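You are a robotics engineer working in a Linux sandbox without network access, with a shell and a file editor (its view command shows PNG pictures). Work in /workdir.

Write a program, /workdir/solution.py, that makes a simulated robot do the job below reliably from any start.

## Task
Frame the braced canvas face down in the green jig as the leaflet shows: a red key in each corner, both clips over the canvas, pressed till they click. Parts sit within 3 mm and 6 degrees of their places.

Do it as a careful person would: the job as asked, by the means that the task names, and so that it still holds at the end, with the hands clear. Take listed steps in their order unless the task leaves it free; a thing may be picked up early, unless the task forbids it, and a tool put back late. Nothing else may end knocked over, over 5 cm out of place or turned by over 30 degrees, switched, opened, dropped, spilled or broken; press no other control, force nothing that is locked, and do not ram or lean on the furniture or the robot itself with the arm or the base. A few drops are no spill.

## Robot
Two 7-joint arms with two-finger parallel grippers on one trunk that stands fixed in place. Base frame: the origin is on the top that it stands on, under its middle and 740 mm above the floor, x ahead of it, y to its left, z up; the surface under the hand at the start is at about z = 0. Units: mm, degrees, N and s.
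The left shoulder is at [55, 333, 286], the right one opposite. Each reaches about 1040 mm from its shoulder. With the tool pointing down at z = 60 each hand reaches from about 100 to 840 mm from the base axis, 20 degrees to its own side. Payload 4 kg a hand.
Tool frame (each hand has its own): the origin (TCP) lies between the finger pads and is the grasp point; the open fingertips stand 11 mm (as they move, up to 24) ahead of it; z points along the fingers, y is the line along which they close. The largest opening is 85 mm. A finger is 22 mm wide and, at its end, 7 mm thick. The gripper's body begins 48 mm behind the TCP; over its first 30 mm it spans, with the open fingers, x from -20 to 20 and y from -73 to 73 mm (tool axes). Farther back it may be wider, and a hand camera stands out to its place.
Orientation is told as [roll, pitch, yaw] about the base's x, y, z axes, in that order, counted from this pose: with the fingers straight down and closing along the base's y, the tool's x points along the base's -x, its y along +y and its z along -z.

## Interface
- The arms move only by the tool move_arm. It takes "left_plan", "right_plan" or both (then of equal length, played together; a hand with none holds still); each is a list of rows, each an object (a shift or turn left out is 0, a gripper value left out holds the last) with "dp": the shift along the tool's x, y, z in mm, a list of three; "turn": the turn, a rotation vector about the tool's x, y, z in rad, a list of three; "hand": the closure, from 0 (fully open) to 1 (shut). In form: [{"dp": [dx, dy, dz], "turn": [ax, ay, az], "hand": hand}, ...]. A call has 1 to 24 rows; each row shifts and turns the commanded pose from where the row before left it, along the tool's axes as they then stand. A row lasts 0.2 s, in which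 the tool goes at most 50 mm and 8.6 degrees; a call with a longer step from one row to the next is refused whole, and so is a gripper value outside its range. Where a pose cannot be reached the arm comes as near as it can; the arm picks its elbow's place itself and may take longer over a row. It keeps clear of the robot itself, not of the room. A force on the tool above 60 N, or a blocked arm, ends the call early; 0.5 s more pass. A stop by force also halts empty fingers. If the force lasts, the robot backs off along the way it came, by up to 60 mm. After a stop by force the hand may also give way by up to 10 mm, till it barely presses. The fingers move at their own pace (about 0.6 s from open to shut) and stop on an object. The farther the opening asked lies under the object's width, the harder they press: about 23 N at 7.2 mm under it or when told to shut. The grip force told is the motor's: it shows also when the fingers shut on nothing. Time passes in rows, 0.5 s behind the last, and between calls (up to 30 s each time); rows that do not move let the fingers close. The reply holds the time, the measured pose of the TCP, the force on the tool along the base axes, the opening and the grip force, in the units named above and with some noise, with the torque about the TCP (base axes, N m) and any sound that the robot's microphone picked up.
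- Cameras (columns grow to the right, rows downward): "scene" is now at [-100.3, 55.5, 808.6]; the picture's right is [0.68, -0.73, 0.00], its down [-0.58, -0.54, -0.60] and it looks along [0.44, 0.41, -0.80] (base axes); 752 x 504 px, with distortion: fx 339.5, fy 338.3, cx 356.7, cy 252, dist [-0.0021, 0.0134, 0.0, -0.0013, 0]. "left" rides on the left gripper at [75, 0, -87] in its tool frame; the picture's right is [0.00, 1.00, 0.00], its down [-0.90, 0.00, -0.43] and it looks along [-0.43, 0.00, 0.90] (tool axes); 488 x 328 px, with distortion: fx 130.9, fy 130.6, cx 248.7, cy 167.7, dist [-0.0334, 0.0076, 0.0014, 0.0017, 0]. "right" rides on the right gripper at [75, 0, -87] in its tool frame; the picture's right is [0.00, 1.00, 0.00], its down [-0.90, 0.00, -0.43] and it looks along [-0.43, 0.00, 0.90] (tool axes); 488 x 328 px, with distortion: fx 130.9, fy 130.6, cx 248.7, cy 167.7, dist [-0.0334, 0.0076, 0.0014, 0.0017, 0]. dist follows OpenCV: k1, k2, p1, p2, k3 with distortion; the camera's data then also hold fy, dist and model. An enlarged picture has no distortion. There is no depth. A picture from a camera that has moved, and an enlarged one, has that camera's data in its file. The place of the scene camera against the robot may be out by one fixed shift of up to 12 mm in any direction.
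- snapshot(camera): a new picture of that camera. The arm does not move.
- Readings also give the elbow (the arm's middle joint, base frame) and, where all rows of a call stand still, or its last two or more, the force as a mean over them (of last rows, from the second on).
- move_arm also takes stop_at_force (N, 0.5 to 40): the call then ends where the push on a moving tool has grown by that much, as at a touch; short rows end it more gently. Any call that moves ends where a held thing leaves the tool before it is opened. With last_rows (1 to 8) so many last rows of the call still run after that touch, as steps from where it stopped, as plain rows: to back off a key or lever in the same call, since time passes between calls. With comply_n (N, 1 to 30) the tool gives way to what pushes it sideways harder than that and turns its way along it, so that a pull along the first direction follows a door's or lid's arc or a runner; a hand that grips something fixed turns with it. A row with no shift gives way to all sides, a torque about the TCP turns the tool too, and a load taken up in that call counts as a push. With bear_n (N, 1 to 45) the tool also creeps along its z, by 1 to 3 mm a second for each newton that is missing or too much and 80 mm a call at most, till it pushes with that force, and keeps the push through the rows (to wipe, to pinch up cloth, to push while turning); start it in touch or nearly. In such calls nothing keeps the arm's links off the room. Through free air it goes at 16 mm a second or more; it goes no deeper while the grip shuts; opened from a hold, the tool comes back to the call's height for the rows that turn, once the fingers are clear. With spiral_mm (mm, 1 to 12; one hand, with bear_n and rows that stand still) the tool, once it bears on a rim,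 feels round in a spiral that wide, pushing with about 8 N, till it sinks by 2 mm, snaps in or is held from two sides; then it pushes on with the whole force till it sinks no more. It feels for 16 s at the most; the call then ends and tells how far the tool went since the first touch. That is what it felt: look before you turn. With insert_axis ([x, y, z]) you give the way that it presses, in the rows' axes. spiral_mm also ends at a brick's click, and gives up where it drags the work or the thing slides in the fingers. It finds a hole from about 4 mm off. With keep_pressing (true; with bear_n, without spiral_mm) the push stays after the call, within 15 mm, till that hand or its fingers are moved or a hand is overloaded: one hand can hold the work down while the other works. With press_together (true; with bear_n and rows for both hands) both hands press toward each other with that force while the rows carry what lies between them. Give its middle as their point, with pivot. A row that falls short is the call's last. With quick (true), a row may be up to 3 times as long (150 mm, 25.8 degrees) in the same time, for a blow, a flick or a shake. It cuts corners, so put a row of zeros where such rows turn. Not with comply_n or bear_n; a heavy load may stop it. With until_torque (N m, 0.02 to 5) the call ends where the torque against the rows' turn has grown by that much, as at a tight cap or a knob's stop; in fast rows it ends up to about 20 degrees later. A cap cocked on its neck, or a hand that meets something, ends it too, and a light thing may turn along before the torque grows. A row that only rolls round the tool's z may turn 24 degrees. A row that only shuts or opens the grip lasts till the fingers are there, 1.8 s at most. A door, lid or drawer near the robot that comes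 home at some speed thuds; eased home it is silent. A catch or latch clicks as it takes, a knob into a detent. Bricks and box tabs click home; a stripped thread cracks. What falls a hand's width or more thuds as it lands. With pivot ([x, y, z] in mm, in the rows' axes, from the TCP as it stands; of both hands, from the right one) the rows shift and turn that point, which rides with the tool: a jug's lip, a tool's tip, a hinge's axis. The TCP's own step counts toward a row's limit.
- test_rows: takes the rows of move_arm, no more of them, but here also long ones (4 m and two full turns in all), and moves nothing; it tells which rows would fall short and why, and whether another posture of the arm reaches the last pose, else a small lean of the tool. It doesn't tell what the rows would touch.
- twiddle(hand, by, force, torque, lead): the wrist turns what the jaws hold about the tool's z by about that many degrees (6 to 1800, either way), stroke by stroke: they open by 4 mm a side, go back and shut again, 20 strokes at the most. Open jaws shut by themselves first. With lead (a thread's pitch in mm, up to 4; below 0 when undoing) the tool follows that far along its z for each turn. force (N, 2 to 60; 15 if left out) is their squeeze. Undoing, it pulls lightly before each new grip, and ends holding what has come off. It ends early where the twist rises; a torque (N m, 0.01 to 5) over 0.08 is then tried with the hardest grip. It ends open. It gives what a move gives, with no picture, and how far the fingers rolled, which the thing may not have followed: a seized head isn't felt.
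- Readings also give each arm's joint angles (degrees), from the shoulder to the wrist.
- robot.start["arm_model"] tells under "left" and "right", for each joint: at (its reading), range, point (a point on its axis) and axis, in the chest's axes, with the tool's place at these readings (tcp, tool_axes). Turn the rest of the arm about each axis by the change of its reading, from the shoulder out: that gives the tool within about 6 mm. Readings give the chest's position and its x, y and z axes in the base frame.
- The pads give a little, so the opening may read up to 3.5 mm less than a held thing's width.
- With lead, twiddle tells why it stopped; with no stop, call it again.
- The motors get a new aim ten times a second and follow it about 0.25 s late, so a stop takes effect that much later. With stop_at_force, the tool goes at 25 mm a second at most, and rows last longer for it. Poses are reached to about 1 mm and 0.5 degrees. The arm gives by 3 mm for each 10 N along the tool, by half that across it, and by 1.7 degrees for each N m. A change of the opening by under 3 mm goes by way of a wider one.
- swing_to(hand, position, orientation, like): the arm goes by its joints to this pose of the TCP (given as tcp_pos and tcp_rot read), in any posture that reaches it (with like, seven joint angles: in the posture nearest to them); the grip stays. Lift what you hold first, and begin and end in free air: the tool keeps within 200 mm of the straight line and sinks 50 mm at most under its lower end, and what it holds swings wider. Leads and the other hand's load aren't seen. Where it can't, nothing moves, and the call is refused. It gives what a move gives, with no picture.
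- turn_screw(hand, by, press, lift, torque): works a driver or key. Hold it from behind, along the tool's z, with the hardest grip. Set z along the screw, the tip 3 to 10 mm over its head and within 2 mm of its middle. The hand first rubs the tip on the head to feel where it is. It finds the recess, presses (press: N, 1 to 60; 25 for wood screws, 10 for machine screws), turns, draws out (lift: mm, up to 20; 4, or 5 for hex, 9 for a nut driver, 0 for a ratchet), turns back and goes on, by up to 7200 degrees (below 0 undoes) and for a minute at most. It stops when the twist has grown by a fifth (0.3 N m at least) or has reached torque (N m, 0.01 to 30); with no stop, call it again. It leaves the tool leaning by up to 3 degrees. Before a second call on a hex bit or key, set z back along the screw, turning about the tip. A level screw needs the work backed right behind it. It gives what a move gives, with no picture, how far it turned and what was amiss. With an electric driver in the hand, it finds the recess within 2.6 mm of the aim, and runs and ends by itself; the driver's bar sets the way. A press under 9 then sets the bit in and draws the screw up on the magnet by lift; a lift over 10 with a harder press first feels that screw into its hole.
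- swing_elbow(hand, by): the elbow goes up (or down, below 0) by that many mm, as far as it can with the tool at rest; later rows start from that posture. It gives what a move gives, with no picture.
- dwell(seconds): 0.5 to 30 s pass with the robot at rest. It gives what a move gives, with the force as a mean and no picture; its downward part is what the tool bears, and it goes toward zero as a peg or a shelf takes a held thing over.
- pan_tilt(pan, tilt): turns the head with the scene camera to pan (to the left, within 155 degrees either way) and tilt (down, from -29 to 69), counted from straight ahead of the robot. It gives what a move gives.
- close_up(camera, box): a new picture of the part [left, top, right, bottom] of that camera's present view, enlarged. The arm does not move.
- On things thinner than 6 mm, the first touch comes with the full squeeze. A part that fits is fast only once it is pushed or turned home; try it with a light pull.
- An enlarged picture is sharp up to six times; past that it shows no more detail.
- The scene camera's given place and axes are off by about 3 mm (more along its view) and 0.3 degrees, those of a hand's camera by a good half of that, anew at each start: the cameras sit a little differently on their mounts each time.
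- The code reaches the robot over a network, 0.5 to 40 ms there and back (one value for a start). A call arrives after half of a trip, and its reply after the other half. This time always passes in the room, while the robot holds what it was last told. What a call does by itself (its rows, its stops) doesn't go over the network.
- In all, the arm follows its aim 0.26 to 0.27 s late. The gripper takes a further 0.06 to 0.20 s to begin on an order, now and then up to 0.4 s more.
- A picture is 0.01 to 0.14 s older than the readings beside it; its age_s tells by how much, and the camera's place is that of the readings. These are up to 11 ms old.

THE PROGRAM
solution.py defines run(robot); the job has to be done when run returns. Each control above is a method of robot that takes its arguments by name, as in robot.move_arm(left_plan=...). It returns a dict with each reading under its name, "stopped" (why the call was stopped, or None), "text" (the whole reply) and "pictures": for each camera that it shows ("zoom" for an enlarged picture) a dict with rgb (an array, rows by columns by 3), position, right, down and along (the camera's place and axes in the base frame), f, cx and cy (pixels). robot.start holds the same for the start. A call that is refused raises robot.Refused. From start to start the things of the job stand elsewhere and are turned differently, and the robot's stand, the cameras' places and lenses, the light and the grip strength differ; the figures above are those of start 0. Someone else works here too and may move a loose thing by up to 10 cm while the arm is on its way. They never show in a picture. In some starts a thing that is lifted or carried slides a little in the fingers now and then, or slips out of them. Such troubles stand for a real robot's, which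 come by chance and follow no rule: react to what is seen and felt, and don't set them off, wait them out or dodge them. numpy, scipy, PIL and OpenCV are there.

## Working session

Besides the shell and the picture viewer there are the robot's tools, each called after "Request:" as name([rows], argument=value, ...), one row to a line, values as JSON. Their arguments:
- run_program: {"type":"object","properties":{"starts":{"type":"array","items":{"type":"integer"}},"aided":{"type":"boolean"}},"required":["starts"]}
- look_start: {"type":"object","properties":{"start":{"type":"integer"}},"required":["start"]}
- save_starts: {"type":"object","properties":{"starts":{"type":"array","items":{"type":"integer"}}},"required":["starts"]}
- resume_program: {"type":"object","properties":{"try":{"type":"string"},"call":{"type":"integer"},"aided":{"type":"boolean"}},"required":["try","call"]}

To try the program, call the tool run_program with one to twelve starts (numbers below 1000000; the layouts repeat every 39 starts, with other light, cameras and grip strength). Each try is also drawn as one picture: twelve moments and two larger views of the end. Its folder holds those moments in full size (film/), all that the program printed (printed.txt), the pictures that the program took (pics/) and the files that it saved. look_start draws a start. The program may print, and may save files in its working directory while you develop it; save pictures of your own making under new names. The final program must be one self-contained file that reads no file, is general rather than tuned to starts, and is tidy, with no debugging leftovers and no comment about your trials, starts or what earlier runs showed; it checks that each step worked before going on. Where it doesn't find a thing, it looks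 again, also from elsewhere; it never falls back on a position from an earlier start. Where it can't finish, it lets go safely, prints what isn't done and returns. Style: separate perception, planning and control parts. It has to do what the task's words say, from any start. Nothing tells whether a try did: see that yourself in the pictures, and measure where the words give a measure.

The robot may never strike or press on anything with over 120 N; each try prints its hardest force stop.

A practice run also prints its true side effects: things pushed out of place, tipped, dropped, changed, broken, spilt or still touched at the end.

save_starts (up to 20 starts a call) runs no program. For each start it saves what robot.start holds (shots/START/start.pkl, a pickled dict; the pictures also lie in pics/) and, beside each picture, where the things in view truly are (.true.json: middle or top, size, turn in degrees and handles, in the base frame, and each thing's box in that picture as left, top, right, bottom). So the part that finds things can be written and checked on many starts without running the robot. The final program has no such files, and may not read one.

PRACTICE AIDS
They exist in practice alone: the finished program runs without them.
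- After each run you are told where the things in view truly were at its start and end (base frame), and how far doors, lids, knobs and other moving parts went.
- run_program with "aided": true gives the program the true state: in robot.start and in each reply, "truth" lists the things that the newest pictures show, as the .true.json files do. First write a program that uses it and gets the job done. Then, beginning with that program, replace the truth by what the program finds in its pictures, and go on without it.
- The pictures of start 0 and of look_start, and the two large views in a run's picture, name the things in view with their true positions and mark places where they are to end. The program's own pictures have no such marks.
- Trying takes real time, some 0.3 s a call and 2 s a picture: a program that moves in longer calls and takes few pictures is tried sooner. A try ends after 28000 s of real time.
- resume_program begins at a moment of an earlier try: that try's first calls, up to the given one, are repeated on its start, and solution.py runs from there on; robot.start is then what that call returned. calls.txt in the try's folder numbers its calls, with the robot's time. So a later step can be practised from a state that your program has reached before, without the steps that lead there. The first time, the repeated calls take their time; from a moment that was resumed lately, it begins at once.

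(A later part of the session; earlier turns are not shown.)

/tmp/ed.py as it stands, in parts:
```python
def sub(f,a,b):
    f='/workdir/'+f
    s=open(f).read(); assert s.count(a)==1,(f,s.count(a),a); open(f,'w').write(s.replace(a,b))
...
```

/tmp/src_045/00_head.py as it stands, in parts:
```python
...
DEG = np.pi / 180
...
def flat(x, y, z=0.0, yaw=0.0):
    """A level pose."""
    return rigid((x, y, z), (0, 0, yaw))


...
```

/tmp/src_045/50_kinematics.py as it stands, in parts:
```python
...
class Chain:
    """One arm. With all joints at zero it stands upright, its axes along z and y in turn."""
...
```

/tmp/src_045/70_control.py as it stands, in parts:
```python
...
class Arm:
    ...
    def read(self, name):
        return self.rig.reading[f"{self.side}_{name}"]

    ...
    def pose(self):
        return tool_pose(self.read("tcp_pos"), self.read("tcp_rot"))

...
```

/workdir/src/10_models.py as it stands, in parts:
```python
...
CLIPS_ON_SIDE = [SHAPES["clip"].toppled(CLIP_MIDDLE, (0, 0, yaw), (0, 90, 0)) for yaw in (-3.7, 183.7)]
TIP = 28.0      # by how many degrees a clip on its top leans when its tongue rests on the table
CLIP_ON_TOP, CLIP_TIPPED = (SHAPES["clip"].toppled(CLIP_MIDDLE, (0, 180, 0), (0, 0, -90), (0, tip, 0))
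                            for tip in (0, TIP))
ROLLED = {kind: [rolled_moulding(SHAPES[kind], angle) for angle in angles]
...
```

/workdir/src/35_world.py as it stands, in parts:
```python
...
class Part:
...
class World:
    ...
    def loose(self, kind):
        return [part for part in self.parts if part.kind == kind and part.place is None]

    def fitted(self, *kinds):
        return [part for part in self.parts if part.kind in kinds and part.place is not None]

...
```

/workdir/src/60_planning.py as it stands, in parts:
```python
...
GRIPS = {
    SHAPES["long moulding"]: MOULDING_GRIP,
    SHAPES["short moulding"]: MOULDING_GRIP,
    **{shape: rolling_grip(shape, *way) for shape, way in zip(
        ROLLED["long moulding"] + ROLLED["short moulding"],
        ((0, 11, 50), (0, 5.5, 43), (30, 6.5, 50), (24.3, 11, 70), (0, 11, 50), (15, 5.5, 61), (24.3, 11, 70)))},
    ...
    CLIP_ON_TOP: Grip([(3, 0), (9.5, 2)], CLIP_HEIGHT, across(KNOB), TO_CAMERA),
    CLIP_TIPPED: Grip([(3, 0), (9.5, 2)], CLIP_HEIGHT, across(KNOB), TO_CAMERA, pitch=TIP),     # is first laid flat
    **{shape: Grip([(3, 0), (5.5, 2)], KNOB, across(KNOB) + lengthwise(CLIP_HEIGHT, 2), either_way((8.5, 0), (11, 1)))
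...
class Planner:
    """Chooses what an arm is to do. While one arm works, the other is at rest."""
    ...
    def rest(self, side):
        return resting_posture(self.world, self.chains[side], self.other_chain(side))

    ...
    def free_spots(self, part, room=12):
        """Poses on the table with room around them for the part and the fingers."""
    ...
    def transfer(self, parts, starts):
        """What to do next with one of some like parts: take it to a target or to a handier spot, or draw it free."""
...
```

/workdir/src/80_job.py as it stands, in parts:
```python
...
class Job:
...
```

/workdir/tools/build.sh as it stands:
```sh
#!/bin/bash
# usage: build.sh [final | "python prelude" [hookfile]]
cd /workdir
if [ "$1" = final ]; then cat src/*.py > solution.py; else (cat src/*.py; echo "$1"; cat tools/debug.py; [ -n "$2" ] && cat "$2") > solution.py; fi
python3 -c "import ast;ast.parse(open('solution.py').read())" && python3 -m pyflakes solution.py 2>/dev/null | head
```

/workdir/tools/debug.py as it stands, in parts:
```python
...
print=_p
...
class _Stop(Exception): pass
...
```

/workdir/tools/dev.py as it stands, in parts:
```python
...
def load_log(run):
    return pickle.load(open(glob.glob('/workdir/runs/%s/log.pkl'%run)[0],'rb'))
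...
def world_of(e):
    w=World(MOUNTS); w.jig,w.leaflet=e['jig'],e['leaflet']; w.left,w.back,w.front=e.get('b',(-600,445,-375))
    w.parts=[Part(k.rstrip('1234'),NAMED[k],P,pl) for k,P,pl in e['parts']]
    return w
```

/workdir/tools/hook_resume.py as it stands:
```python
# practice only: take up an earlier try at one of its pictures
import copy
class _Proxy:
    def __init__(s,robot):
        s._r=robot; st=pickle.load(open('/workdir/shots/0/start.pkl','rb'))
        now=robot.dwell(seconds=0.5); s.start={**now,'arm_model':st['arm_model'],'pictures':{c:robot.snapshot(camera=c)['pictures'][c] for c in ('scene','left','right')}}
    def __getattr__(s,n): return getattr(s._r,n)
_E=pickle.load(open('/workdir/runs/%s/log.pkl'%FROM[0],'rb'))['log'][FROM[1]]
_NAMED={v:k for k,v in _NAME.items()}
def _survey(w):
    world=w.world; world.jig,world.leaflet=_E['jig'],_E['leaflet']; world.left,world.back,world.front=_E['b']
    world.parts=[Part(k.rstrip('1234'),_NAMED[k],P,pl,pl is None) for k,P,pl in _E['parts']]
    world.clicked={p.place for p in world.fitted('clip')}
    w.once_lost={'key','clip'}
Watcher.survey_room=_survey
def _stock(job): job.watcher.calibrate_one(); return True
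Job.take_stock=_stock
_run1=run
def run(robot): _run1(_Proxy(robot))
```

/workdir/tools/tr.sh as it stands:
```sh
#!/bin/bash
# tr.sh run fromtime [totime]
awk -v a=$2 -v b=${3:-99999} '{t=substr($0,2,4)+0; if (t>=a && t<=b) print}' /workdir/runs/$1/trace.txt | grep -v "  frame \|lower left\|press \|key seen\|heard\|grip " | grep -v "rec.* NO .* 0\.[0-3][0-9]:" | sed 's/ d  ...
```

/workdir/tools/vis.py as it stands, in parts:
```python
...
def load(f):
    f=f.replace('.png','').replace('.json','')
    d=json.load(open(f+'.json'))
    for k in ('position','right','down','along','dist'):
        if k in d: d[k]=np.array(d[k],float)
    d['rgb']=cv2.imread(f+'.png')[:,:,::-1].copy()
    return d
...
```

```bash
cd /workdir; tools/tr.sh 046_start339 0 | grep -v "rec .* NO" | head -60
```

```text
[ 542| 15] mount (-0.3 -1.1 -0.3|-0.0 -0.1 -0.0) score 0.87 jig (295.3 500.1 0.0|-90.1) 1..9
[ 542| 15] PLAN clip4 right (231.6 204.9 0.0|128.4) -> None (238.9 196.2 12.7|135.0 t28) lean 0 gc 0.0 open 34 cost 1.8 1.9s
[ 563| 26] mount (-1.0 -1.5 4.7|-0.1 0.0 -0.1) score 0.85 jig (295.3 499.5 0.0|-90.1) 11..17
[ 563| 26] PLAN clip4 right (231.6 204.9 0.0|128.4) -> None (238.9 196.2 12.7|135.0 t28) lean 0 gc 0.0 open 34 cost 0.9 1.8s
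[ 570| 29]   rec clip4 OK (231.7 204.3 0.0|128.3) 0.76:0.76  [18]
[ 581| 36]   inhand clip4 0.71:0.71 (-0.2 0.1 -0.3|0.1 -0.0 -0.0) [19]
[ 590| 42]   rec clip4 OK (237.9 199.4 0.0|142.9) 0.80:0.80  [21]
[ 590| 42] PLAN clip4 right (237.9 199.4 0.0|142.9) -> None (238.9 196.2 12.7|135.0 t28) lean 0 gc 0.0 open 34 cost 0.7 1.9s
[ 603| 46]   rec clip4 OK (237.8 199.2 0.0|142.5) 0.83:0.83  [22]
[ 612| 52]   inhand clip4 0.73:0.73 (-0.1 -0.2 -0.1|-0.1 0.0 -0.0) [23]
[ 622| 58]   rec clip3 OK (242.6 192.8 0.0|134.9) 0.86:0.86 alt 0.40 0.63 0.43 0.50 [25]
[ 622| 58] PLAN clip3 right (242.6 192.8 0.0|134.9) -> None (238.9 196.2 21.2|135.0 t72) lean -12 gc 0.7 open 34 cost 4.3 1.4s
[ 640| 62]   rec clip3 OK (242.5 192.5 0.0|135.1) 0.81:0.81  [26]
[ 655| 69]   inhand clip3 0.73:0.73 (0.3 0.2 -0.6|0.1 -0.5 0.2) [27]
[ 678| 77] see [238.9 196.5   0. ] 146 right 30
[ 678| 80]   rec clip2 OK (260.4 204.4 0.0|133.1) 0.69:0.69 alt 0.33 0.40 0.22 0.31 [32]
[ 678| 80] PLAN clip2 right (260.4 204.4 0.0|133.1) -> None (238.9 196.2 21.4|135.0 t72) lean -12 gc 1.7 open 34 cost 4.2 5.5s
[ 693| 83]   rec clip2 OK (260.5 203.9 0.0|133.7) 0.73:0.73 alt 0.36 0.45 0.43 0.42 [33]
[ 710| 90]   inhand clip2 0.74:0.74 (-0.5 -0.1 -0.6|-0.0 -0.1 -0.0) [34]
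[ 721| 96]   rec clip OK (245.8 189.9 0.0|-123.2) 0.79:0.79  [36]
[ 721| 96] PLAN clip left (245.8 189.9 0.0|-123.2) -> 0 (216.3 499.8 34.0|-90.0) lean -12 gc 0.7 open 34 cost 2.9 0.7s
[ 740|101]   rec clip OK (245.7 189.5 0.0|-47.8) 0.79:0.79  [37]
[ 740|101] PLAN clip left (245.7 189.5 0.0|-47.8) -> 0 (216.3 499.8 34.0|-90.0) lean -12 gc 0.7 open 34 cost 2.7 0.6s
[ 744|103]   rec clip OK (245.7 189.4 0.0|-48.0) 0.82:0.82  [38]
[ 756|109]   inhand clip 0.74:0.74 (0.2 -0.3 -0.3|0.0 0.1 0.8) [39]
[ 760|115]   inhand clip 0.73:0.73 (0.2 0.3 0.2|-0.0 0.2 0.1) [42]
[ 766|119]   rec clip OK (216.4 500.1 34.0|-89.9) 0.80:0.80  [43]
[ 766|119] FITTED clip 0 (0.1 -0.3 0.0|0.1) 43
[ 768|120] see [295.3 500.1   0. ] 3 left 44
[ 768|121] FITTED key 1 (0.2 1.4 -0.0|0.0) 44
[ 768|122] FITTED key 2 (-0.0 0.5 -0.0|-180.0) 45
[ 768|123] FITTED key 0 (-0.7 0.6 -0.0|180.0) 46
[ 770|124] see [213.7 393.4  33.5] 1 left 47
[ 770|125] FITTED key 3 (-0.1 0.2 -0.0|0.0) 47
[ 770|130]   rec canvas OK (293.6 500.1 18.4|89.9) 0.87:0.88 0.80 0.78 0.86  48..52
[ 770|130] FITTED canvas 0 (-0.0 -1.7 -0.0|179.9) 52
[ 770|131]   rec clip OK (374.7 501.1 34.0|89.4) 0.81:0.81  [53]
[ 770|131] FITTED clip 1 (1.0 -1.0 -0.0|-0.5) 53
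[ 770|132]   rec clip OK (216.0 500.1 34.0|-88.6) 0.80:0.80  [54]
[ 770|132] FITTED clip 0 (0.1 -0.7 0.0|1.5) 54
[ 777|133] The frame is finished.
[ 778|135] END verdict worst 1.3 mm 0.9 deg dz 0.5 not there or unseen: []
[ 778|135] END real 636 cpu 63 pics 56 fitted 11
```

```bash
cd /workdir; grep "lower left" runs/046_start339/trace.txt | cut -c1-120; cat > /tmp/h.py <<'EOF'
exec(open('/workdir/tools/hook_resume.py').read())
GRIPS[CLIP_TIPPED].pitch=PITCH
EOF
tools/build.sh "LIMIT=625; FROM=('043_start339',150); PITCH=96" /tmp/h.py
```

```text
[ 588| 38]   lower left -7.7 part-seat (-3.3 0.5 -7.0|-0.1 0.2 0.3) F [0.7 0.  0.2]
[ 619| 54]   lower left -8.5 part-seat (-3.0 -0.2 -8.0|-0.1 -0.1 -0.1) F [ 0.4 -0.1  0.9]
[ 662| 71]   lower left -13.9 part-seat (-13.2 -0.3 -4.4|-0.0 -0.1 0.2) F [-0.3 -1.   1.8]
[ 718| 92]   lower left -14.2 part-seat (-13.6 -0.0 -4.2|0.1 -0.1 0.1) F [ 0.8 -0.6  1.2]
[ 763|116]   lower left 0.1 part-seat (0.1 0.5 0.1|0.3 -0.1 -0.3) F [0.7 0.1 0.7]
```

Request:
resume_program(try="043_start339", call=358, aided=true)

```text
start 339: the program ran to its end; ended at 629 s after 79 calls; force stops 0; side effects: none; picture: runs/047_start339/film.png
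truly, at the start (base frame, mm): long frame moulding middle [60.0, 547.0, 15.0], turned -102.0 degrees; butterfly key middle [491.0, 737.0, 8.0], turned 117.0 degrees; short frame moulding middle [242.0, 306.0, 11.0], turned -10.0 degrees; butterfly key middle [242.0, 664.0, 8.0], turned 0.0 degrees; long frame moulding middle [204.0, 798.0, 15.0], turned -175.0 degrees; butterfly key middle [224.0, 910.0, 8.0], turned -66.0 degrees; short frame moulding middle [275.0, 216.0, 11.0], turned 180.0 degrees; butterfly key middle [475.0, 801.0, 8.0], turned 13.0 degrees; braced canvas middle [393.0, 73.0, 8.0], turned -113.0 degrees; canvas clip middle [226.0, 989.0, 8.0], turned 128.0 degrees; grooved post middle [264.0, -169.0, 79.0], turned 180.0 degrees; grooved post middle [206.0, -169.0, 79.0], turned 180.0 degrees; square pot rim middle [230.0, -63.0, 9.0], turned -90.0 degrees; grooved post middle [264.0, -227.0, 79.0], turned 180.0 degrees; grooved post middle [206.0, -227.0, 79.0], turned 180.0 degrees; post block middle [235.0, -198.0, 12.0], turned -90.0 degrees
truly, at the end (base frame, mm): long frame moulding middle [216.0, 500.0, 27.0], turned -90.0 degrees; butterfly key middle [213.0, 393.0, 26.0], turned 135.0 degrees; short frame moulding middle [295.0, 396.0, 23.0], turned 0.0 degrees; butterfly key middle [377.0, 608.0, 26.0], turned -45.0 degrees; long frame moulding middle [374.0, 501.0, 27.0], turned 90.0 degrees; short frame moulding middle [296.0, 604.0, 23.0], turned -180.0 degrees; butterfly key middle [377.0, 394.0, 26.0], turned 45.0 degrees; braced canvas middle [294.0, 500.0, 26.0], turned -90.0 degrees; canvas clip middle [227.0, 500.0, 42.0], turned -89.0 degrees; canvas clip middle [363.0, 501.0, 42.0], turned 90.0 degrees
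[ 628| 73] The frame is finished.
[ 629| 75] END verdict worst 1.7 mm 2.0 deg dz 0.5 not there or unseen: []
[ 629| 75] END real 149 cpu 18 pics 41 fitted 11
```

```bash
cd /workdir; cut -c1-150 runs/047_start339/trace.txt | grep -v "rec .* NO" | head -40
```

```text
[ 542| 15] mount (-0.2 -0.9 -0.3|0.0 -0.1 -0.0) score 0.87 jig (295.6 500.3 0.0|-90.0) 1..9
[ 542| 15] PLAN clip4 right (232.2 205.0 0.0|128.4) -> None (359.5 116.2 0.0|90.0) lean 0 gc 0.0 open 34 cost 1.5 3.4s
[ 565| 26] mount (-1.2 -1.8 4.6|-0.2 0.1 -0.2) score 0.85 jig (295.7 499.6 0.0|-90.0) 11..17
[ 565| 26] PLAN clip4 right (232.2 205.0 0.0|128.4) -> None (359.5 116.2 0.0|90.0) lean 0 gc 0.0 open 34 cost 0.5 2.9s
[ 572| 29]   rec clip4 OK (231.8 204.2 0.0|128.4) d (-0.4 0.8 0.0|-0.0) 0.77:0.77  [18]
[ 577| 32]   grip 16.2 F 42 err [-0.6 -0.3  0.2]
[ 582| 35] STOPPED move_arm stopped in row 3 (right hand): the held thing left the tool; the commanded pose is now the measured one [array([359.4, 111
[ 582| 35] Setback: stopped in row 3 (right hand): the held thing left the tool; the commanded pose is now the measured one
[ 582| 39]   rec clip OK (377.4 134.8 0.0|-175.5) d (-0.0 -0.1 0.0|-0.0) 0.81:0.81  [22]
[ 582| 39] PLAN clip left (377.4 134.8 0.0|-175.5) -> 0 (216.7 499.9 34.0|-90.0) lean -12 gc 0.7 open 34 cost 2.9 0.9s
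[ 599| 44]   rec clip OK (377.3 135.0 0.0|-176.1) d (0.0 -0.2 0.0|-0.7) 0.80:0.80  [23]
[ 604| 47]   grip 15.9 F 43 err [ 0.1 -0.2 -0. ]
[ 610| 51]   inhand clip 0.72:0.72 (0.2 -0.0 -0.1|-0.5 0.0 -2.5) [24]
[ 610| 53]   frame (1.0 -1.3 0.0|-0.1) (-0.4 -1.1 0.0|0.1) (-0.2 -0.3 0.0|0.0) (0.2 0.2 0.0|0.0) [25, 26]
[ 614| 56]   inhand clip 0.71:0.71 (-0.3 0.2 0.1|-0.0 0.3 -0.0) [27]
[ 617| 57]     heard: snap
[ 617| 57]   lower left -0.0 part-seat (0.5 -0.7 -0.0|0.1 -0.1 0.2) F [-1.4  0.3  0.9]
[ 620| 60]   rec clip OK (215.7 500.2 34.0|-89.7) d (0.5 -0.3 0.0|0.2) 0.80:0.80  [28]
[ 620| 60] FITTED clip 0 (0.1 -1.4 0.0|0.3) 28
[ 622| 61] see [295.6 500.3   0. ] 3 left 29
[ 622| 62]   key seen True [29]
[ 622| 62] FITTED key 1 (0.2 1.4 0.0|0.0) 29
[ 622| 63]   key seen True [30]
[ 622| 63] FITTED key 2 (-0.0 0.5 0.0|-180.0) 30
[ 622| 64]   key seen True [31]
[ 622| 64] FITTED key 0 (-0.7 0.6 0.0|180.0) 31
[ 622| 65]   key seen True [32]
[ 622| 65] FITTED key 3 (-0.1 0.2 0.0|0.0) 32
[ 622| 70]   rec canvas OK (294.0 500.3 18.6|89.9) d (-0.3 0.4 0.1|0.1) 0.94:0.91 0.91 0.93 0.93  33..37
[ 622| 70] FITTED canvas 0 (-0.0 -1.6 0.0|180.0) 37
[ 622| 71]   rec clip OK (374.6 500.8 34.0|90.9) d (-0.0 0.3 0.0|0.9) 0.84:0.84  [38]
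[ 622| 71] FITTED clip 1 (0.6 -0.5 -0.0|0.9) 38
[ 622| 72]   rec clip OK (216.0 500.2 34.0|-89.3) d (-0.0 0.3 0.0|0.4) 0.83:0.83  [39]
[ 622| 72] FITTED clip 0 (0.1 -1.1 0.0|0.7) 39
[ 628| 73] The frame is finished.
[ 629| 75] END verdict worst 1.7 mm 2.0 deg dz 0.5 not there or unseen: []
[ 629| 75] END real 149 cpu 18 pics 41 fitted 11
```

```bash
cd /workdir; cat > /tmp/h.py <<'EOF'
exec(open('/workdir/tools/hook_resume.py').read())
GRIPS[CLIP_TIPPED].pitch=PITCH
_adv=Job.advance
def _adv2(job):
    if any(p.shape is not CLIP_TIPPED for p in job.world.loose('clip')): raise _Stop()
    return _adv(job)
Job.advance=_adv2
EOF
tools/build.sh "LIMIT=800; FROM=('043_start339',150); PITCH=90" /tmp/h.py
```

```text
(no output)
```

Request:
resume_program(try="043_start339", call=358, aided=true)

```text
start 339: the program ran to its end; ended at 662 s after 70 calls; force stops 0; side effects: none; picture: runs/048_start339/film.png
truly, at the start (base frame, mm): long frame moulding middle [60.0, 547.0, 15.0], turned -102.0 degrees; butterfly key middle [491.0, 737.0, 8.0], turned 117.0 degrees; short frame moulding middle [242.0, 306.0, 11.0], turned -10.0 degrees; butterfly key middle [242.0, 664.0, 8.0], turned 0.0 degrees; long frame moulding middle [204.0, 798.0, 15.0], turned -175.0 degrees; butterfly key middle [224.0, 910.0, 8.0], turned -66.0 degrees; short frame moulding middle [275.0, 216.0, 11.0], turned 180.0 degrees; butterfly key middle [475.0, 801.0, 8.0], turned 13.0 degrees; braced canvas middle [393.0, 73.0, 8.0], turned -113.0 degrees; canvas clip middle [226.0, 989.0, 8.0], turned 128.0 degrees; grooved post middle [264.0, -169.0, 79.0], turned 180.0 degrees; grooved post middle [206.0, -169.0, 79.0], turned 180.0 degrees; square pot rim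 middle [230.0, -63.0, 9.0], turned -90.0 degrees; grooved post middle [264.0, -227.0, 79.0], turned 180.0 degrees; grooved post middle [206.0, -227.0, 79.0], turned 180.0 degrees; post block middle [235.0, -198.0, 12.0], turned -90.0 degrees
truly, at the end (base frame, mm): long frame moulding middle [216.0, 500.0, 27.0], turned -90.0 degrees; butterfly key middle [213.0, 393.0, 26.0], turned 135.0 degrees; short frame moulding middle [295.0, 396.0, 23.0], turned 0.0 degrees; butterfly key middle [377.0, 608.0, 26.0], turned -45.0 degrees; long frame moulding middle [374.0, 501.0, 27.0], turned 90.0 degrees; short frame moulding middle [296.0, 604.0, 23.0], turned -180.0 degrees; butterfly key middle [377.0, 394.0, 26.0], turned 45.0 degrees; braced canvas middle [294.0, 500.0, 26.0], turned -90.0 degrees; canvas clip middle [274.0, 207.0, 7.0], turned 39.0 degrees; canvas clip middle [363.0, 501.0, 42.0], turned 90.0 degrees; square pot rim middle [230.0, -63.0, 9.0], turned -90.0 degrees; grooved post middle [264.0, -169.0, 79.0], turned 180.0 degrees; grooved post middle [206.0, -169.0, 79.0], turned 180.0 degrees; post block middle [235.0, -198.0, 12.0], turned -90.0 degrees; picture frame leaflet middle [534.0, 439.0, 133.0], turned -101.0 degrees; grooved post middle [264.0, -227.0, 79.0], turned 180.0 degrees
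[ 662| 66] END verdict worst 1.6 mm 0.9 deg dz 0.5 not there or unseen: ['clip']
[ 662| 66] END real 173 cpu 31 pics 28 fitted 10
```

```bash
cd /workdir; cut -c1-150 runs/048_start339/trace.txt | grep -v "rec .* NO" | head -40
```

```text
[ 542| 15] mount (-0.4 -1.0 -0.2|-0.0 -0.1 0.0) score 0.88 jig (295.6 500.2 0.0|-90.1) 1..9
[ 542| 15] PLAN clip4 right (231.9 205.0 0.0|128.4) -> None (359.1 116.1 0.0|89.9) lean 0 gc 0.0 open 34 cost 1.5 4.8s
[ 566| 26] mount (-1.1 -1.9 4.8|-0.2 0.1 -0.2) score 0.85 jig (295.2 499.8 0.0|-90.0) 11..17
[ 566| 26] PLAN clip4 right (231.9 205.0 0.0|128.4) -> None (359.1 116.1 0.0|89.9) lean 0 gc 0.0 open 34 cost 0.5 4.0s
[ 575| 29]   rec clip4 OK (231.6 204.1 0.0|128.5) d (-0.5 0.8 0.0|0.1) 0.76:0.76  [18]
[ 580| 32]   grip 15.6 F 43 err [-0.  -0.4 -0.4]
[ 585| 35]   inhand clip4 0.72:0.72 (-0.3 0.1 -0.4|0.1 -0.0 -0.0) [19]
[ 591| 37]   lower left -0.6 part-seat (0.6 -0.1 -0.6|0.0 -0.1 0.3) F [ 0.7 -0.5  0.7]
[ 594| 39] PLAN clip4 left (359.1 116.1 0.0|89.9) -> None (239.2 196.3 24.3|135.0 t90) lean -36 gc 3.7 open 34 cost 8.1 5.1s
[ 614| 44]   rec clip4 OK (359.3 117.8 0.0|88.5) d (1.7 -0.2 0.0|-1.4) 0.78:0.78  [20]
[ 620| 47]   grip 16.1 F 42 err [-0.7  0.7 -0.1]
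[ 622| 48]   route 3 0.5s
[ 633| 52]   inhand clip4 0.73:0.73 (-0.1 0.1 -0.5|0.0 0.0 0.3) [21]
[ 640| 54]   lower left -13.5 part-seat (-13.5 0.4 0.4|0.0 0.2 0.0) F [0.7 1.1 1.3]
[ 654| 60] see [239.2 196.6   0. ] 146 left 23
[ 654| 64]   rec clip2 OK (265.3 199.8 0.0|129.0) d (0.2 0.1 0.0|-0.2) 0.72:0.72 alt 0.35 0.40 0.30 0.27 [26]
[ 662| 66] END verdict worst 1.6 mm 0.9 deg dz 0.5 not there or unseen: ['clip']
[ 662| 66] END real 173 cpu 31 pics 28 fitted 10
```

```bash
cd /workdir; python3 - <<'EOF'
exec(open('/tmp/ed.py').read())
sub('src/60_planning.py','''TO_CAMERA, pitch=TIP),     # is first laid flat''','''TO_CAMERA, pitch=90),''')
sub('src/10_models.py','''TIP = 28.0      # by how many degrees a clip on its top leans when its tongue rests on the table
''','')
sub('src/10_models.py','''                            for tip in (0, TIP))''','''                            for tip in (0, 28))     # the second rests on its tongue too''')
EOF
cat > /tmp/t.py <<'EOF'
exec(open('/workdir/tools/dev.py').read())
import os
rng=np.random.default_rng(1)
for run in sorted(glob.glob('/workdir/runs/042_*'))[:8]:
    L=load_log(os.path.basename(run))['log']; e=L[-1]; w=world_of(e)
    s=pickle.load(open('/workdir/shots/0/start.pkl','rb'))
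    C={a:Chain(s['arm_model'][a],s['chest position']) for a in ('left','right')}
    pl=Planner(w,C); c=w.fitted('clip')[0]; w.parts.remove(c)
    part=Part('clip',CLIP_TIPPED,flat(0,0))
    spots=pl.free_spots(part); part.pose=spots[rng.integers(len(spots))]; w.parts.append(part)
    starts={a:(pl.rest(a),0) for a in C}; out=[]
    for k in range(3):
        t0=time.time(); r=pl.transfer([part],starts)
        if r is None: out.append(None); break
        out.append((r.side,'lean %.0f'%np.degrees(np.arcsin(r.grasp.tool[2,0])),'tilt %.0f'%(np.arccos(r.goal.pose[2,2])/DEG),'%.0fs'%(time.time()-t0)))
        if r.goal.pose[2,3]>1: break
        part.pose=r.goal.pose
    print(run[-8:],out,flush=True)
EOF
python3 /tmp/t.py
```

```text
start317 [('left', 'lean 0', 'tilt 0', '5s'), ('left', 'lean -36', 'tilt 90', '4s')]
start318 [('left', 'lean 0', 'tilt 0', '4s'), ('left', 'lean -36', 'tilt 90', '4s')]
start319 [('right', 'lean 0', 'tilt 0', '4s'), ('right', 'lean -36', 'tilt 90', '5s')]
start320 [('right', 'lean -36', 'tilt 90', '4s')]
start321 [('left', 'lean 0', 'tilt 0', '5s'), ('left', 'lean -36', 'tilt 90', '4s')]
start322 [('left', 'lean 0', 'tilt 0', '6s'), ('left', 'lean -36', 'tilt 90', '5s')]
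start323 [('left', 'lean -36', 'tilt 90', '5s')]
start324 [('right', 'lean 0', 'tilt 0', '7s'), ('right', 'lean -36', 'tilt 90', '6s')]
```

```bash
cd /workdir; tools/build.sh "LIMIT=2000"
```

```text
(no output)
```

Request:
run_program(starts=[331,338,341,351,352,353,354,355,356,357,358,359], aided=true)

```text
start 331: the program ran to its end; ended at 486 s after 335 calls; force stops 0; side effects: none; picture: runs/049_start331/film.png
truly, at the start (base frame, mm): long frame moulding middle [295.0, 111.0, 15.0], turned 1.0 degrees; butterfly key middle [280.0, 60.0, 8.0], turned -148.0 degrees; short frame moulding middle [385.0, -312.0, 11.0], turned 179.0 degrees; butterfly key middle [68.0, 179.0, 8.0], turned -111.0 degrees; long frame moulding middle [244.0, 186.0, 15.0], turned -3.0 degrees; butterfly key middle [193.0, 400.0, 8.0], turned 157.0 degrees; short frame moulding middle [326.0, -381.0, 11.0], turned 180.0 degrees; butterfly key middle [176.0, 267.0, 8.0], turned -178.0 degrees; braced canvas middle [307.0, -507.0, 8.0], turned 170.0 degrees; canvas clip middle [117.0, -14.0, 8.0], turned 62.0 degrees; canvas clip middle [461.0, 306.0, 8.0], turned -33.0 degrees; picture frame leaflet middle [609.0, -30.0, 133.0], turned -88.0 degrees
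truly, at the end (base frame, mm): long frame moulding middle [216.0, -100.0, 27.0], turned -90.0 degrees; butterfly key middle [213.0, -208.0, 26.0], turned 134.0 degrees; short frame moulding middle [295.0, 4.0, 23.0], turned 180.0 degrees; butterfly key middle [213.0, 7.0, 26.0], turned -136.0 degrees; long frame moulding middle [373.0, -101.0, 27.0], turned 90.0 degrees; butterfly key middle [375.0, -208.0, 26.0], turned -135.0 degrees; short frame moulding middle [294.0, -205.0, 23.0], turned 0.0 degrees; butterfly key middle [377.0, 6.0, 26.0], turned 135.0 degrees; braced canvas middle [293.0, -100.0, 26.0], turned -90.0 degrees; canvas clip middle [362.0, -101.0, 42.0], turned 91.0 degrees; canvas clip middle [227.0, -100.0, 42.0], turned -90.0 degrees
[ 485|333] The frame is finished.
[ 486|335] END verdict worst 1.6 mm 1.1 deg dz 0.5 not there or unseen: []
[ 486|335] END real 846 cpu 46 pics 133 fitted 11

start 338: the program ran to its end; ended at 492 s after 344 calls; force stops 0; side effects: none; picture: runs/049_start338/film.png
truly, at the start (base frame, mm): long frame moulding middle [207.0, 575.0, 15.0], turned -2.0 degrees; butterfly key middle [448.0, 652.0, 8.0], turned 2.0 degrees; short frame moulding middle [232.0, 218.0, 11.0], turned -178.0 degrees; butterfly key middle [85.0, 633.0, 8.0], turned 61.0 degrees; long frame moulding middle [151.0, 824.0, 15.0], turned -1.0 degrees; butterfly key middle [449.0, 456.0, 8.0], turned 79.0 degrees; short frame moulding middle [167.0, 85.0, 11.0], turned -153.0 degrees; butterfly key middle [74.0, 691.0, 8.0], turned -89.0 degrees; braced canvas middle [458.0, -43.0, 8.0], turned 1.0 degrees; canvas clip middle [244.0, 689.0, 8.0], turned 127.0 degrees; canvas clip middle [381.0, 653.0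, 8.0], turned -108.0 degrees; grooved post middle [264.0, -269.0, 79.0], turned 180.0 degrees; square pot rim middle [230.0, -163.0, 9.0], turned -90.0 degrees; grooved post middle [206.0, -269.0, 79.0], turned 180.0 degrees; grooved post middle [264.0, -327.0, 79.0], turned 180.0 degrees; grooved post middle [206.0, -327.0, 79.0], turned 180.0 degrees
truly, at the end (base frame, mm): long frame moulding middle [217.0, 399.0, 27.0], turned -90.0 degrees; butterfly key middle [214.0, 292.0, 26.0], turned -45.0 degrees; short frame moulding middle [295.0, 504.0, 23.0], turned -180.0 degrees; butterfly key middle [377.0, 507.0, 26.0], turned -45.0 degrees; long frame moulding middle [374.0, 400.0, 27.0], turned 90.0 degrees; short frame moulding middle [296.0, 295.0, 23.0], turned 0.0 degrees; butterfly key middle [378.0, 293.0, 26.0], turned -133.0 degrees; braced canvas middle [295.0, 400.0, 26.0], turned 90.0 degrees; canvas clip middle [228.0, 399.0, 42.0], turned -89.0 degrees; canvas clip middle [363.0, 400.0, 42.0], turned 90.0 degrees
[ 490|342] The frame is finished.
[ 492|344] END verdict worst 1.8 mm 2.0 deg dz 0.5 not there or unseen: []
[ 492|344] END real 956 cpu 58 pics 150 fitted 11

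start 341: the program ran to its end; ended at 496 s after 333 calls; force stops 0; side effects: none; picture: runs/049_start341/film.png
truly, at the start (base frame, mm): long frame moulding middle [206.0, 97.0, 15.0], turned 3.0 degrees; butterfly key middle [114.0, 282.0, 8.0], turned 172.0 degrees; short frame moulding middle [273.0, -291.0, 11.0], turned 7.0 degrees; butterfly key middle [170.0, 155.0, 8.0], turned 13.0 degrees; long frame moulding middle [242.0, 217.0, 15.0], turned -8.0 degrees; butterfly key middle [263.0, 349.0, 8.0], turned -165.0 degrees; short frame moulding middle [256.0, -361.0, 11.0], turned -179.0 degrees; butterfly key middle [511.0, 310.0, 8.0], turned -124.0 degrees; braced canvas middle [187.0, -516.0, 8.0], turned -15.0 degrees; canvas clip middle [284.0, 290.0, 8.0], turned -61.0 degrees; canvas clip middle [459.0, 313.0, 8.0], turned 59.0 degrees; picture frame leaflet middle [586.0, -63.0, 133.0], turned -89.0 degrees
truly, at the end (base frame, mm): long frame moulding middle [374.0, -99.0, 27.0], turned 90.0 degrees; butterfly key middle [213.0, -207.0, 26.0], turned -45.0 degrees; short frame moulding middle [295.0, -204.0, 23.0], turned 0.0 degrees; butterfly key middle [378.0, 8.0, 26.0], turned -45.0 degrees; long frame moulding middle [216.0, -100.0, 27.0], turned -90.0 degrees; butterfly key middle [213.0, 8.0, 26.0], turned -136.0 degrees; short frame moulding middle [295.0, 4.0, 23.0], turned 180.0 degrees; butterfly key middle [377.0, -207.0, 26.0], turned -135.0 degrees; braced canvas middle [296.0, -99.0, 26.0], turned 90.0 degrees; canvas clip middle [227.0, -100.0, 42.0], turned -90.0 degrees; canvas clip middle [363.0, -99.0, 42.0], turned 89.0 degrees
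[ 494|331] The frame is finished.
[ 496|333] END verdict worst 1.6 mm 0.9 deg dz 0.5 not there or unseen: []
[ 496|333] END real 909 cpu 56 pics 139 fitted 11

start 351: the program ran to its end; ended at 623 s after 421 calls; force stops 0; side effects: none; picture: runs/049_start351/film.png
truly, at the start (base frame, mm): long frame moulding middle [237.0, 597.0, 15.0], turned -11.0 degrees; butterfly key middle [481.0, 654.0, 8.0], turned 114.0 degrees; short frame moulding middle [171.0, 206.0, 11.0], turned 172.0 degrees; butterfly key middle [323.0, 882.0, 8.0], turned -179.0 degrees; long frame moulding middle [503.0, 825.0, 15.0], turned -118.0 degrees; butterfly key middle [522.0, 615.0, 8.0], turned 102.0 degrees; short frame moulding middle [312.0, 133.0, 11.0], turned 178.0 degrees; butterfly key middle [454.0, 591.0, 8.0], turned -89.0 degrees; braced canvas middle [307.0, -17.0, 8.0], turned 165.0 degrees; canvas clip middle [339.0, 763.0, 8.0], turned 146.0 degrees; canvas clip middle [128.0, 690.0, 8.0], turned 46.0 degrees; picture frame leaflet middle [605.0, 367.0, 133.0], turned -88.0 degrees; square pot rim middle [230.0, -163.0, 9.0], turned -90.0 degrees; grooved post middle [264.0, -269.0, 79.0], turned 180.0 degrees
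truly, at the end (base frame, mm): long frame moulding middle [374.0, 400.0, 27.0], turned 90.0 degrees; butterfly key middle [214.0, 508.0, 26.0], turned -135.0 degrees; short frame moulding middle [296.0, 504.0, 23.0], turned 180.0 degrees; butterfly key middle [378.0, 507.0, 26.0], turned 135.0 degrees; long frame moulding middle [217.0, 401.0, 27.0], turned -90.0 degrees; butterfly key middle [214.0, 294.0, 26.0], turned 135.0 degrees; short frame moulding middle [295.0, 296.0, 23.0], turned 0.0 degrees; butterfly key middle [377.0, 292.0, 26.0], turned -135.0 degrees; braced canvas middle [295.0, 400.0, 26.0], turned -90.0 degrees; canvas clip middle [363.0, 400.0, 42.0], turned 90.0 degrees; canvas clip middle [228.0, 401.0, 42.0], turned -89.0 degrees
[ 621|419] The frame is finished.
[ 623|421] END verdict worst 1.4 mm 0.9 deg dz 0.5 not there or unseen: []
[ 623|421] END real 1114 cpu 81 pics 180 fitted 11

start 352: the program ran to its end; ended at 436 s after 307 calls; force stops 0; side effects: none; picture: runs/049_start352/film.png
truly, at the start (base frame, mm): long frame moulding middle [332.0, 108.0, 15.0], turned 170.0 degrees; butterfly key middle [429.0, 322.0, 8.0], turned 14.0 degrees; short frame moulding middle [122.0, -72.0, 11.0], turned 101.0 degrees; butterfly key middle [162.0, 102.0, 8.0], turned 146.0 degrees; long frame moulding middle [316.0, 232.0, 15.0], turned 7.0 degrees; butterfly key middle [268.0, 366.0, 8.0], turned 55.0 degrees; short frame moulding middle [319.0, -301.0, 11.0], turned -39.0 degrees; butterfly key middle [158.0, 62.0, 8.0], turned -48.0 degrees; braced canvas middle [202.0, -521.0, 8.0], turned -8.0 degrees; canvas clip middle [218.0, 351.0, 8.0], turned 144.0 degrees; canvas clip middle [325.0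, 404.0, 8.0], turned -76.0 degrees; picture frame leaflet middle [574.0, -93.0, 133.0], turned -90.0 degrees
truly, at the end (base frame, mm): long frame moulding middle [374.0, -100.0, 27.0], turned 90.0 degrees; butterfly key middle [214.0, -207.0, 26.0], turned -45.0 degrees; short frame moulding middle [296.0, 4.0, 23.0], turned -180.0 degrees; butterfly key middle [378.0, 7.0, 26.0], turned 135.0 degrees; long frame moulding middle [217.0, -100.0, 27.0], turned -90.0 degrees; butterfly key middle [215.0, 7.0, 26.0], turned 45.0 degrees; short frame moulding middle [296.0, -204.0, 23.0], turned 0.0 degrees; butterfly key middle [378.0, -208.0, 26.0], turned 45.0 degrees; braced canvas middle [297.0, -100.0, 26.0], turned 90.0 degrees; canvas clip middle [363.0, -101.0, 42.0], turned 91.0 degrees; canvas clip middle [228.0, -100.0, 42.0], turned -90.0 degrees
[ 435|305] The frame is finished.
[ 436|307] END verdict worst 1.7 mm 1.0 deg dz 0.5 not there or unseen: []
[ 436|307] END real 797 cpu 43 pics 130 fitted 11

start 353: the program ran to its end; ended at 466 s after 337 calls; force stops 0; side effects: none; picture: runs/049_start353/film.png
truly, at the start (base frame, mm): long frame moulding middle [311.0, 500.0, 15.0], turned 2.0 degrees; butterfly key middle [511.0, 729.0, 8.0], turned -85.0 degrees; short frame moulding middle [154.0, 140.0, 11.0], turned 143.0 degrees; butterfly key middle [379.0, 606.0, 8.0], turned 24.0 degrees; long frame moulding middle [106.0, 612.0, 15.0], turned 166.0 degrees; butterfly key middle [132.0, 517.0, 8.0], turned -126.0 degrees; short frame moulding middle [275.0, 16.0, 11.0], turned 180.0 degrees; butterfly key middle [320.0, 793.0, 8.0], turned 57.0 degrees; braced canvas middle [259.0, -100.0, 8.0], turned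 -9.0 degrees; canvas clip middle [482.0, 575.0, 8.0], turned -170.0 degrees; canvas clip middle [277.0, 654.0, 8.0], turned 62.0 degrees; picture frame leaflet middle [563.0, 298.0, 133.0], turned -93.0 degrees; square pot rim middle [230.0, -263.0, 9.0], turned -90.0 degrees
truly, at the end (base frame, mm): long frame moulding middle [217.0, 299.0, 27.0], turned -90.0 degrees; butterfly key middle [377.0, 193.0, 26.0], turned -135.0 degrees; short frame moulding middle [296.0, 404.0, 23.0], turned -180.0 degrees; long frame moulding middle [374.0, 300.0, 27.0], turned 90.0 degrees; butterfly key middle [213.0, 192.0, 26.0], turned 135.0 degrees; short frame moulding middle [295.0, 195.0, 23.0], turned 0.0 degrees; butterfly key middle [213.0, 406.0, 26.0], turned 45.0 degrees; braced canvas middle [295.0, 300.0, 26.0], turned 90.0 degrees; canvas clip middle [228.0, 299.0, 42.0], turned -89.0 degrees; canvas clip middle [363.0, 300.0, 42.0], turned 90.0 degrees
[ 464|335] The frame is finished.
[ 466|337] END verdict worst 1.7 mm 0.9 deg dz 0.5 not there or unseen: []
[ 466|337] END real 888 cpu 58 pics 138 fitted 11

start 354: the program ran to its end; ended at 609 s after 394 calls; force stops 0; side effects: none; picture: runs/049_start354/film.png
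truly, at the start (base frame, mm): long frame moulding middle [302.0, 198.0, 15.0], turned -14.0 degrees; butterfly key middle [265.0, 489.0, 8.0], turned 46.0 degrees; short frame moulding middle [380.0, -176.0, 11.0], turned -178.0 degrees; long frame moulding middle [300.0, 283.0, 15.0], turned 0.0 degrees; butterfly key middle [135.0, 87.0, 8.0], turned 164.0 degrees; short frame moulding middle [321.0, -249.0, 11.0], turned -174.0 degrees; butterfly key middle [297.0, 408.0, 8.0], turned 65.0 degrees; braced canvas middle [327.0, -420.0, 8.0], turned 9.0 degrees; canvas clip middle [135.0, 341.0, 8.0], turned -154.0 degrees; canvas clip middle [376.0, 434.0, 8.0], turned 20.0 degrees; picture frame leaflet middle [605.0, -46.0, 133.0], turned -88.0 degrees
truly, at the end (base frame, mm): long frame moulding middle [217.0, 0.0, 27.0], turned -90.0 degrees; butterfly key middle [377.0, 107.0, 26.0], turned -45.0 degrees; short frame moulding middle [295.0, -104.0, 23.0], turned 0.0 degrees; butterfly key middle [213.0, -107.0, 26.0], turned 135.0 degrees; long frame moulding middle [373.0, 0.0, 27.0], turned 90.0 degrees; butterfly key middle [376.0, -107.0, 26.0], turned 45.0 degrees; short frame moulding middle [296.0, 104.0, 23.0], turned -180.0 degrees; butterfly key middle [214.0, 107.0, 26.0], turned 45.0 degrees; braced canvas middle [295.0, 1.0, 26.0], turned 90.0 degrees; canvas clip middle [362.0, 0.0, 42.0], turned 90.0 degrees; canvas clip middle [228.0, 0.0, 42.0], turned -90.0 degrees
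[ 418|260] REFUSED swing_to was refused: it found no way there; nothing moved
[ 418|261] REFUSED swing_to was refused: it found no way there; nothing moved
[ 419|262] REFUSED swing_to was refused: it found no way there; nothing moved
[ 419|262] REFUSED swing_to was refused: it found no way there; nothing moved
[ 424|263] REFUSED swing_to was refused: it found no way there; nothing moved
[ 428|264] REFUSED swing_to was refused: it found no way there; nothing moved
[ 607|386] The frame is finished.
[ 609|388] END verdict worst 0.9 mm 0.0 deg dz 0.5 not there or unseen: []
[ 609|388] END real 1069 cpu 82 pics 149 fitted 11

start 355: the program ran to its end; ended at 488 s after 343 calls; force stops 0; side effects: none; picture: runs/049_start355/film.png
truly, at the start (base frame, mm): long frame moulding middle [520.0, 351.0, 15.0], turned -65.0 degrees; butterfly key middle [474.0, 726.0, 8.0], turned -143.0 degrees; short frame moulding middle [138.0, 131.0, 11.0], turned -48.0 degrees; butterfly key middle [565.0, 477.0, 8.0], turned -41.0 degrees; long frame moulding middle [335.0, 579.0, 15.0], turned -123.0 degrees; butterfly key middle [619.0, 456.0, 8.0], turned -164.0 degrees; short frame moulding middle [155.0, 3.0, 11.0], turned 140.0 degrees; butterfly key middle [221.0, 430.0, 8.0], turned 171.0 degrees; braced canvas middle [125.0, -140.0, 8.0], turned -39.0 degrees; canvas clip middle [190.0, 336.0, 8.0], turned -42.0 degrees; canvas clip middle [722.0, 395.0, 8.0], turned -96.0 degrees; picture frame leaflet middle [558.0, 30.0, 133.0], turned -131.0 degrees
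truly, at the end (base frame, mm): long frame moulding middle [406.0, 160.0, 27.0], turned 45.0 degrees; butterfly key middle [368.0, 350.0, 26.0], turned 179.0 degrees; short frame moulding middle [277.0, 142.0, 23.0], turned -45.0 degrees; butterfly key middle [484.0, 233.0, 26.0], turned -90.0 degrees; long frame moulding middle [295.0, 272.0, 27.0], turned -135.0 degrees; butterfly key middle [333.0, 82.0, 26.0], turned 180.0 degrees; short frame moulding middle [424.0, 289.0, 23.0], turned 135.0 degrees; butterfly key middle [217.0, 198.0, 26.0], turned -90.0 degrees; braced canvas middle [350.0, 217.0, 26.0], turned 45.0 degrees; canvas clip middle [303.0, 264.0, 42.0], turned -135.0 degrees; canvas clip middle [398.0, 168.0, 42.0], turned 45.0 degrees
[ 486|341] The frame is finished.
[ 488|343] END verdict worst 1.5 mm 1.0 deg dz 0.5 not there or unseen: []
[ 488|343] END real 914 cpu 47 pics 144 fitted 11

start 356: the program ran to its end; ended at 496 s after 356 calls; force stops 0; side effects: none; picture: runs/049_start356/film.png
truly, at the start (base frame, mm): long frame moulding middle [365.0, 487.0, 15.0], turned 0.0 degrees; butterfly key middle [292.0, 707.0, 8.0], turned 10.0 degrees; short frame moulding middle [257.0, 107.0, 11.0], turned -1.0 degrees; butterfly key middle [310.0, 808.0, 8.0], turned -139.0 degrees; long frame moulding middle [306.0, 620.0, 15.0], turned -160.0 degrees; butterfly key middle [94.0, 604.0, 8.0], turned 168.0 degrees; short frame moulding middle [203.0, 19.0, 11.0], turned -174.0 degrees; butterfly key middle [140.0, 733.0, 8.0], turned 58.0 degrees; braced canvas middle [325.0, -121.0, 8.0], turned 6.0 degrees; canvas clip middle [76.0, 440.0, 8.0], turned -31.0 degrees; canvas clip middle [191.0, 749.0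, 8.0], turned 159.0 degrees; picture frame leaflet middle [560.0, 218.0, 133.0], turned -87.0 degrees
truly, at the end (base frame, mm): long frame moulding middle [216.0, 300.0, 27.0], turned -90.0 degrees; butterfly key middle [377.0, 408.0, 26.0], turned -43.0 degrees; short frame moulding middle [295.0, 196.0, 23.0], turned 0.0 degrees; butterfly key middle [213.0, 407.0, 26.0], turned -136.0 degrees; long frame moulding middle [374.0, 301.0, 27.0], turned 90.0 degrees; butterfly key middle [213.0, 193.0, 26.0], turned 135.0 degrees; short frame moulding middle [295.0, 404.0, 23.0], turned 180.0 degrees; butterfly key middle [376.0, 193.0, 26.0], turned -132.0 degrees; braced canvas middle [294.0, 300.0, 26.0], turned 90.0 degrees; canvas clip middle [227.0, 300.0, 42.0], turned -90.0 degrees; canvas clip middle [363.0, 301.0, 42.0], turned 90.0 degrees
[ 494|354] The frame is finished.
[ 496|356] END verdict worst 1.9 mm 3.0 deg dz 0.5 not there or unseen: []
[ 496|356] END real 945 cpu 70 pics 158 fitted 11

start 357: the program ran to its end; ended at 604 s after 392 calls; force stops 0; side effects: none; picture: runs/049_start357/film.png
truly, at the start (base frame, mm): long frame moulding middle [198.0, 559.0, 15.0], turned 176.0 degrees; butterfly key middle [295.0, 760.0, 8.0], turned -10.0 degrees; short frame moulding middle [177.0, 162.0, 11.0], turned 180.0 degrees; butterfly key middle [62.0, 703.0, 8.0], turned 158.0 degrees; long frame moulding middle [276.0, 677.0, 15.0], turned -16.0 degrees; butterfly key middle [48.0, 792.0, 8.0], turned -62.0 degrees; short frame moulding middle [275.0, 77.0, 11.0], turned 170.0 degrees; butterfly key middle [345.0, 795.0, 8.0], turned -134.0 degrees; braced canvas middle [265.0, -63.0, 8.0], turned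 -12.0 degrees; canvas clip middle [291.0, 829.0, 8.0], turned 26.0 degrees; canvas clip middle [10.0, 630.0, 8.0], turned -141.0 degrees; square pot rim middle [180.0, -213.0, 9.0], turned -90.0 degrees; picture frame leaflet middle [542.0, 344.0, 133.0], turned -99.0 degrees; grooved post middle [214.0, -319.0, 79.0], turned 180.0 degrees
truly, at the end (base frame, mm): long frame moulding middle [324.0, 350.0, 27.0], turned 90.0 degrees; butterfly key middle [328.0, 457.0, 26.0], turned -45.0 degrees; short frame moulding middle [246.0, 246.0, 23.0], turned 0.0 degrees; butterfly key middle [164.0, 242.0, 26.0], turned 135.0 degrees; long frame moulding middle [168.0, 350.0, 27.0], turned -90.0 degrees; butterfly key middle [165.0, 457.0, 26.0], turned -135.0 degrees; short frame moulding middle [246.0, 454.0, 23.0], turned -180.0 degrees; butterfly key middle [327.0, 242.0, 26.0], turned -135.0 degrees; braced canvas middle [246.0, 349.0, 26.0], turned 90.0 degrees; canvas clip middle [313.0, 350.0, 42.0], turned 90.0 degrees; canvas clip middle [179.0, 350.0, 42.0], turned -90.0 degrees
[ 396|257] REFUSED swing_to was refused: it found no way there; nothing moved
[ 397|258] REFUSED swing_to was refused: it found no way there; nothing moved
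[ 400|259] REFUSED swing_to was refused: it found no way there; nothing moved
[ 603|387] The frame is finished.
[ 604|389] END verdict worst 1.2 mm 0.2 deg dz 0.5 not there or unseen: []
[ 604|389] END real 1097 cpu 75 pics 167 fitted 11

start 358: the program ran to its end; ended at 415 s after 306 calls; force stops 0; side effects: none; picture: runs/049_start358/film.png
truly, at the start (base frame, mm): long frame moulding middle [266.0, 95.0, 15.0], turned 1.0 degrees; butterfly key middle [275.0, 329.0, 8.0], turned 109.0 degrees; short frame moulding middle [235.0, -294.0, 11.0], turned -177.0 degrees; butterfly key middle [89.0, 167.0, 8.0], turned -104.0 degrees; long frame moulding middle [307.0, 193.0, 15.0], turned -2.0 degrees; butterfly key middle [195.0, 268.0, 8.0], turned 89.0 degrees; short frame moulding middle [362.0, -390.0, 11.0], turned -7.0 degrees; butterfly key middle [353.0, 281.0, 8.0], turned -146.0 degrees; braced canvas middle [238.0, -517.0, 8.0], turned 4.0 degrees; canvas clip middle [12.0, 179.0, 8.0], turned -30.0 degrees; canvas clip middle [438.0, 269.0, 8.0], turned 28.0 degrees; picture frame leaflet middle [587.0, -25.0, 133.0], turned -86.0 degrees
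truly, at the end (base frame, mm): long frame moulding middle [374.0, -100.0, 27.0], turned 90.0 degrees; butterfly key middle [214.0, 8.0, 26.0], turned 43.0 degrees; short frame moulding middle [296.0, 4.0, 23.0], turned -180.0 degrees; butterfly key middle [213.0, -207.0, 26.0], turned -45.0 degrees; long frame moulding middle [217.0, -99.0, 27.0], turned -90.0 degrees; butterfly key middle [376.0, -207.0, 26.0], turned 44.0 degrees; short frame moulding middle [295.0, -203.0, 23.0], turned 0.0 degrees; butterfly key middle [378.0, 8.0, 26.0], turned 132.0 degrees; braced canvas middle [294.0, -100.0, 26.0], turned 90.0 degrees; canvas clip middle [228.0, -99.0, 42.0], turned -90.0 degrees; canvas clip middle [363.0, -100.0, 42.0], turned 90.0 degrees
[ 414|304] The frame is finished.
[ 415|306] END verdict worst 1.5 mm 2.9 deg dz 0.5 not there or unseen: []
[ 415|306] END real 800 cpu 39 pics 128 fitted 11

start 359: the program ran to its end; ended at 514 s after 346 calls; force stops 0; side effects: none; picture: runs/049_start359/film.png
truly, at the start (base frame, mm): long frame moulding middle [300.0, 105.0, 15.0], turned 0.0 degrees; butterfly key middle [433.0, 236.0, 8.0], turned 127.0 degrees; short frame moulding middle [277.0, -293.0, 11.0], turned -173.0 degrees; butterfly key middle [442.0, 339.0, 8.0], turned 159.0 degrees; long frame moulding middle [240.0, 209.0, 15.0], turned 0.0 degrees; butterfly key middle [129.0, 281.0, 8.0], turned 30.0 degrees; short frame moulding middle [372.0, -386.0, 11.0], turned 180.0 degrees; butterfly key middle [319.0, 55.0, 8.0], turned 176.0 degrees; braced canvas middle [218.0, -523.0, 8.0], turned -1.0 degrees; canvas clip middle [224.0, 352.0, 8.0], turned 0.0 degrees; canvas clip middle [286.0, 361.0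, 8.0], turned 6.0 degrees; picture frame leaflet middle [572.0, -49.0, 133.0], turned -94.0 degrees; square pot rim middle [230.0, -663.0, 9.0], turned -90.0 degrees; grooved post middle [264.0, -769.0, 79.0], turned 180.0 degrees; grooved post middle [206.0, -769.0, 79.0], turned 180.0 degrees
truly, at the end (base frame, mm): long frame moulding middle [372.0, -100.0, 27.0], turned 90.0 degrees; butterfly key middle [376.0, 7.0, 26.0], turned 134.0 degrees; short frame moulding middle [294.0, -204.0, 23.0], turned 0.0 degrees; butterfly key middle [213.0, 7.0, 26.0], turned 43.0 degrees; long frame moulding middle [216.0, -101.0, 27.0], turned -90.0 degrees; butterfly key middle [212.0, -208.0, 26.0], turned 135.0 degrees; short frame moulding middle [295.0, 4.0, 23.0], turned -180.0 degrees; butterfly key middle [376.0, -207.0, 26.0], turned -135.0 degrees; braced canvas middle [293.0, -102.0, 26.0], turned 90.0 degrees; canvas clip middle [227.0, -101.0, 42.0], turned -89.0 degrees; canvas clip middle [361.0, -100.0, 42.0], turned 90.0 degrees
[ 513|344] The frame is finished.
[ 514|346] END verdict worst 2.7 mm 2.1 deg dz 0.5 not there or unseen: []
[ 514|346] END real 958 cpu 64 pics 144 fitted 11
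```

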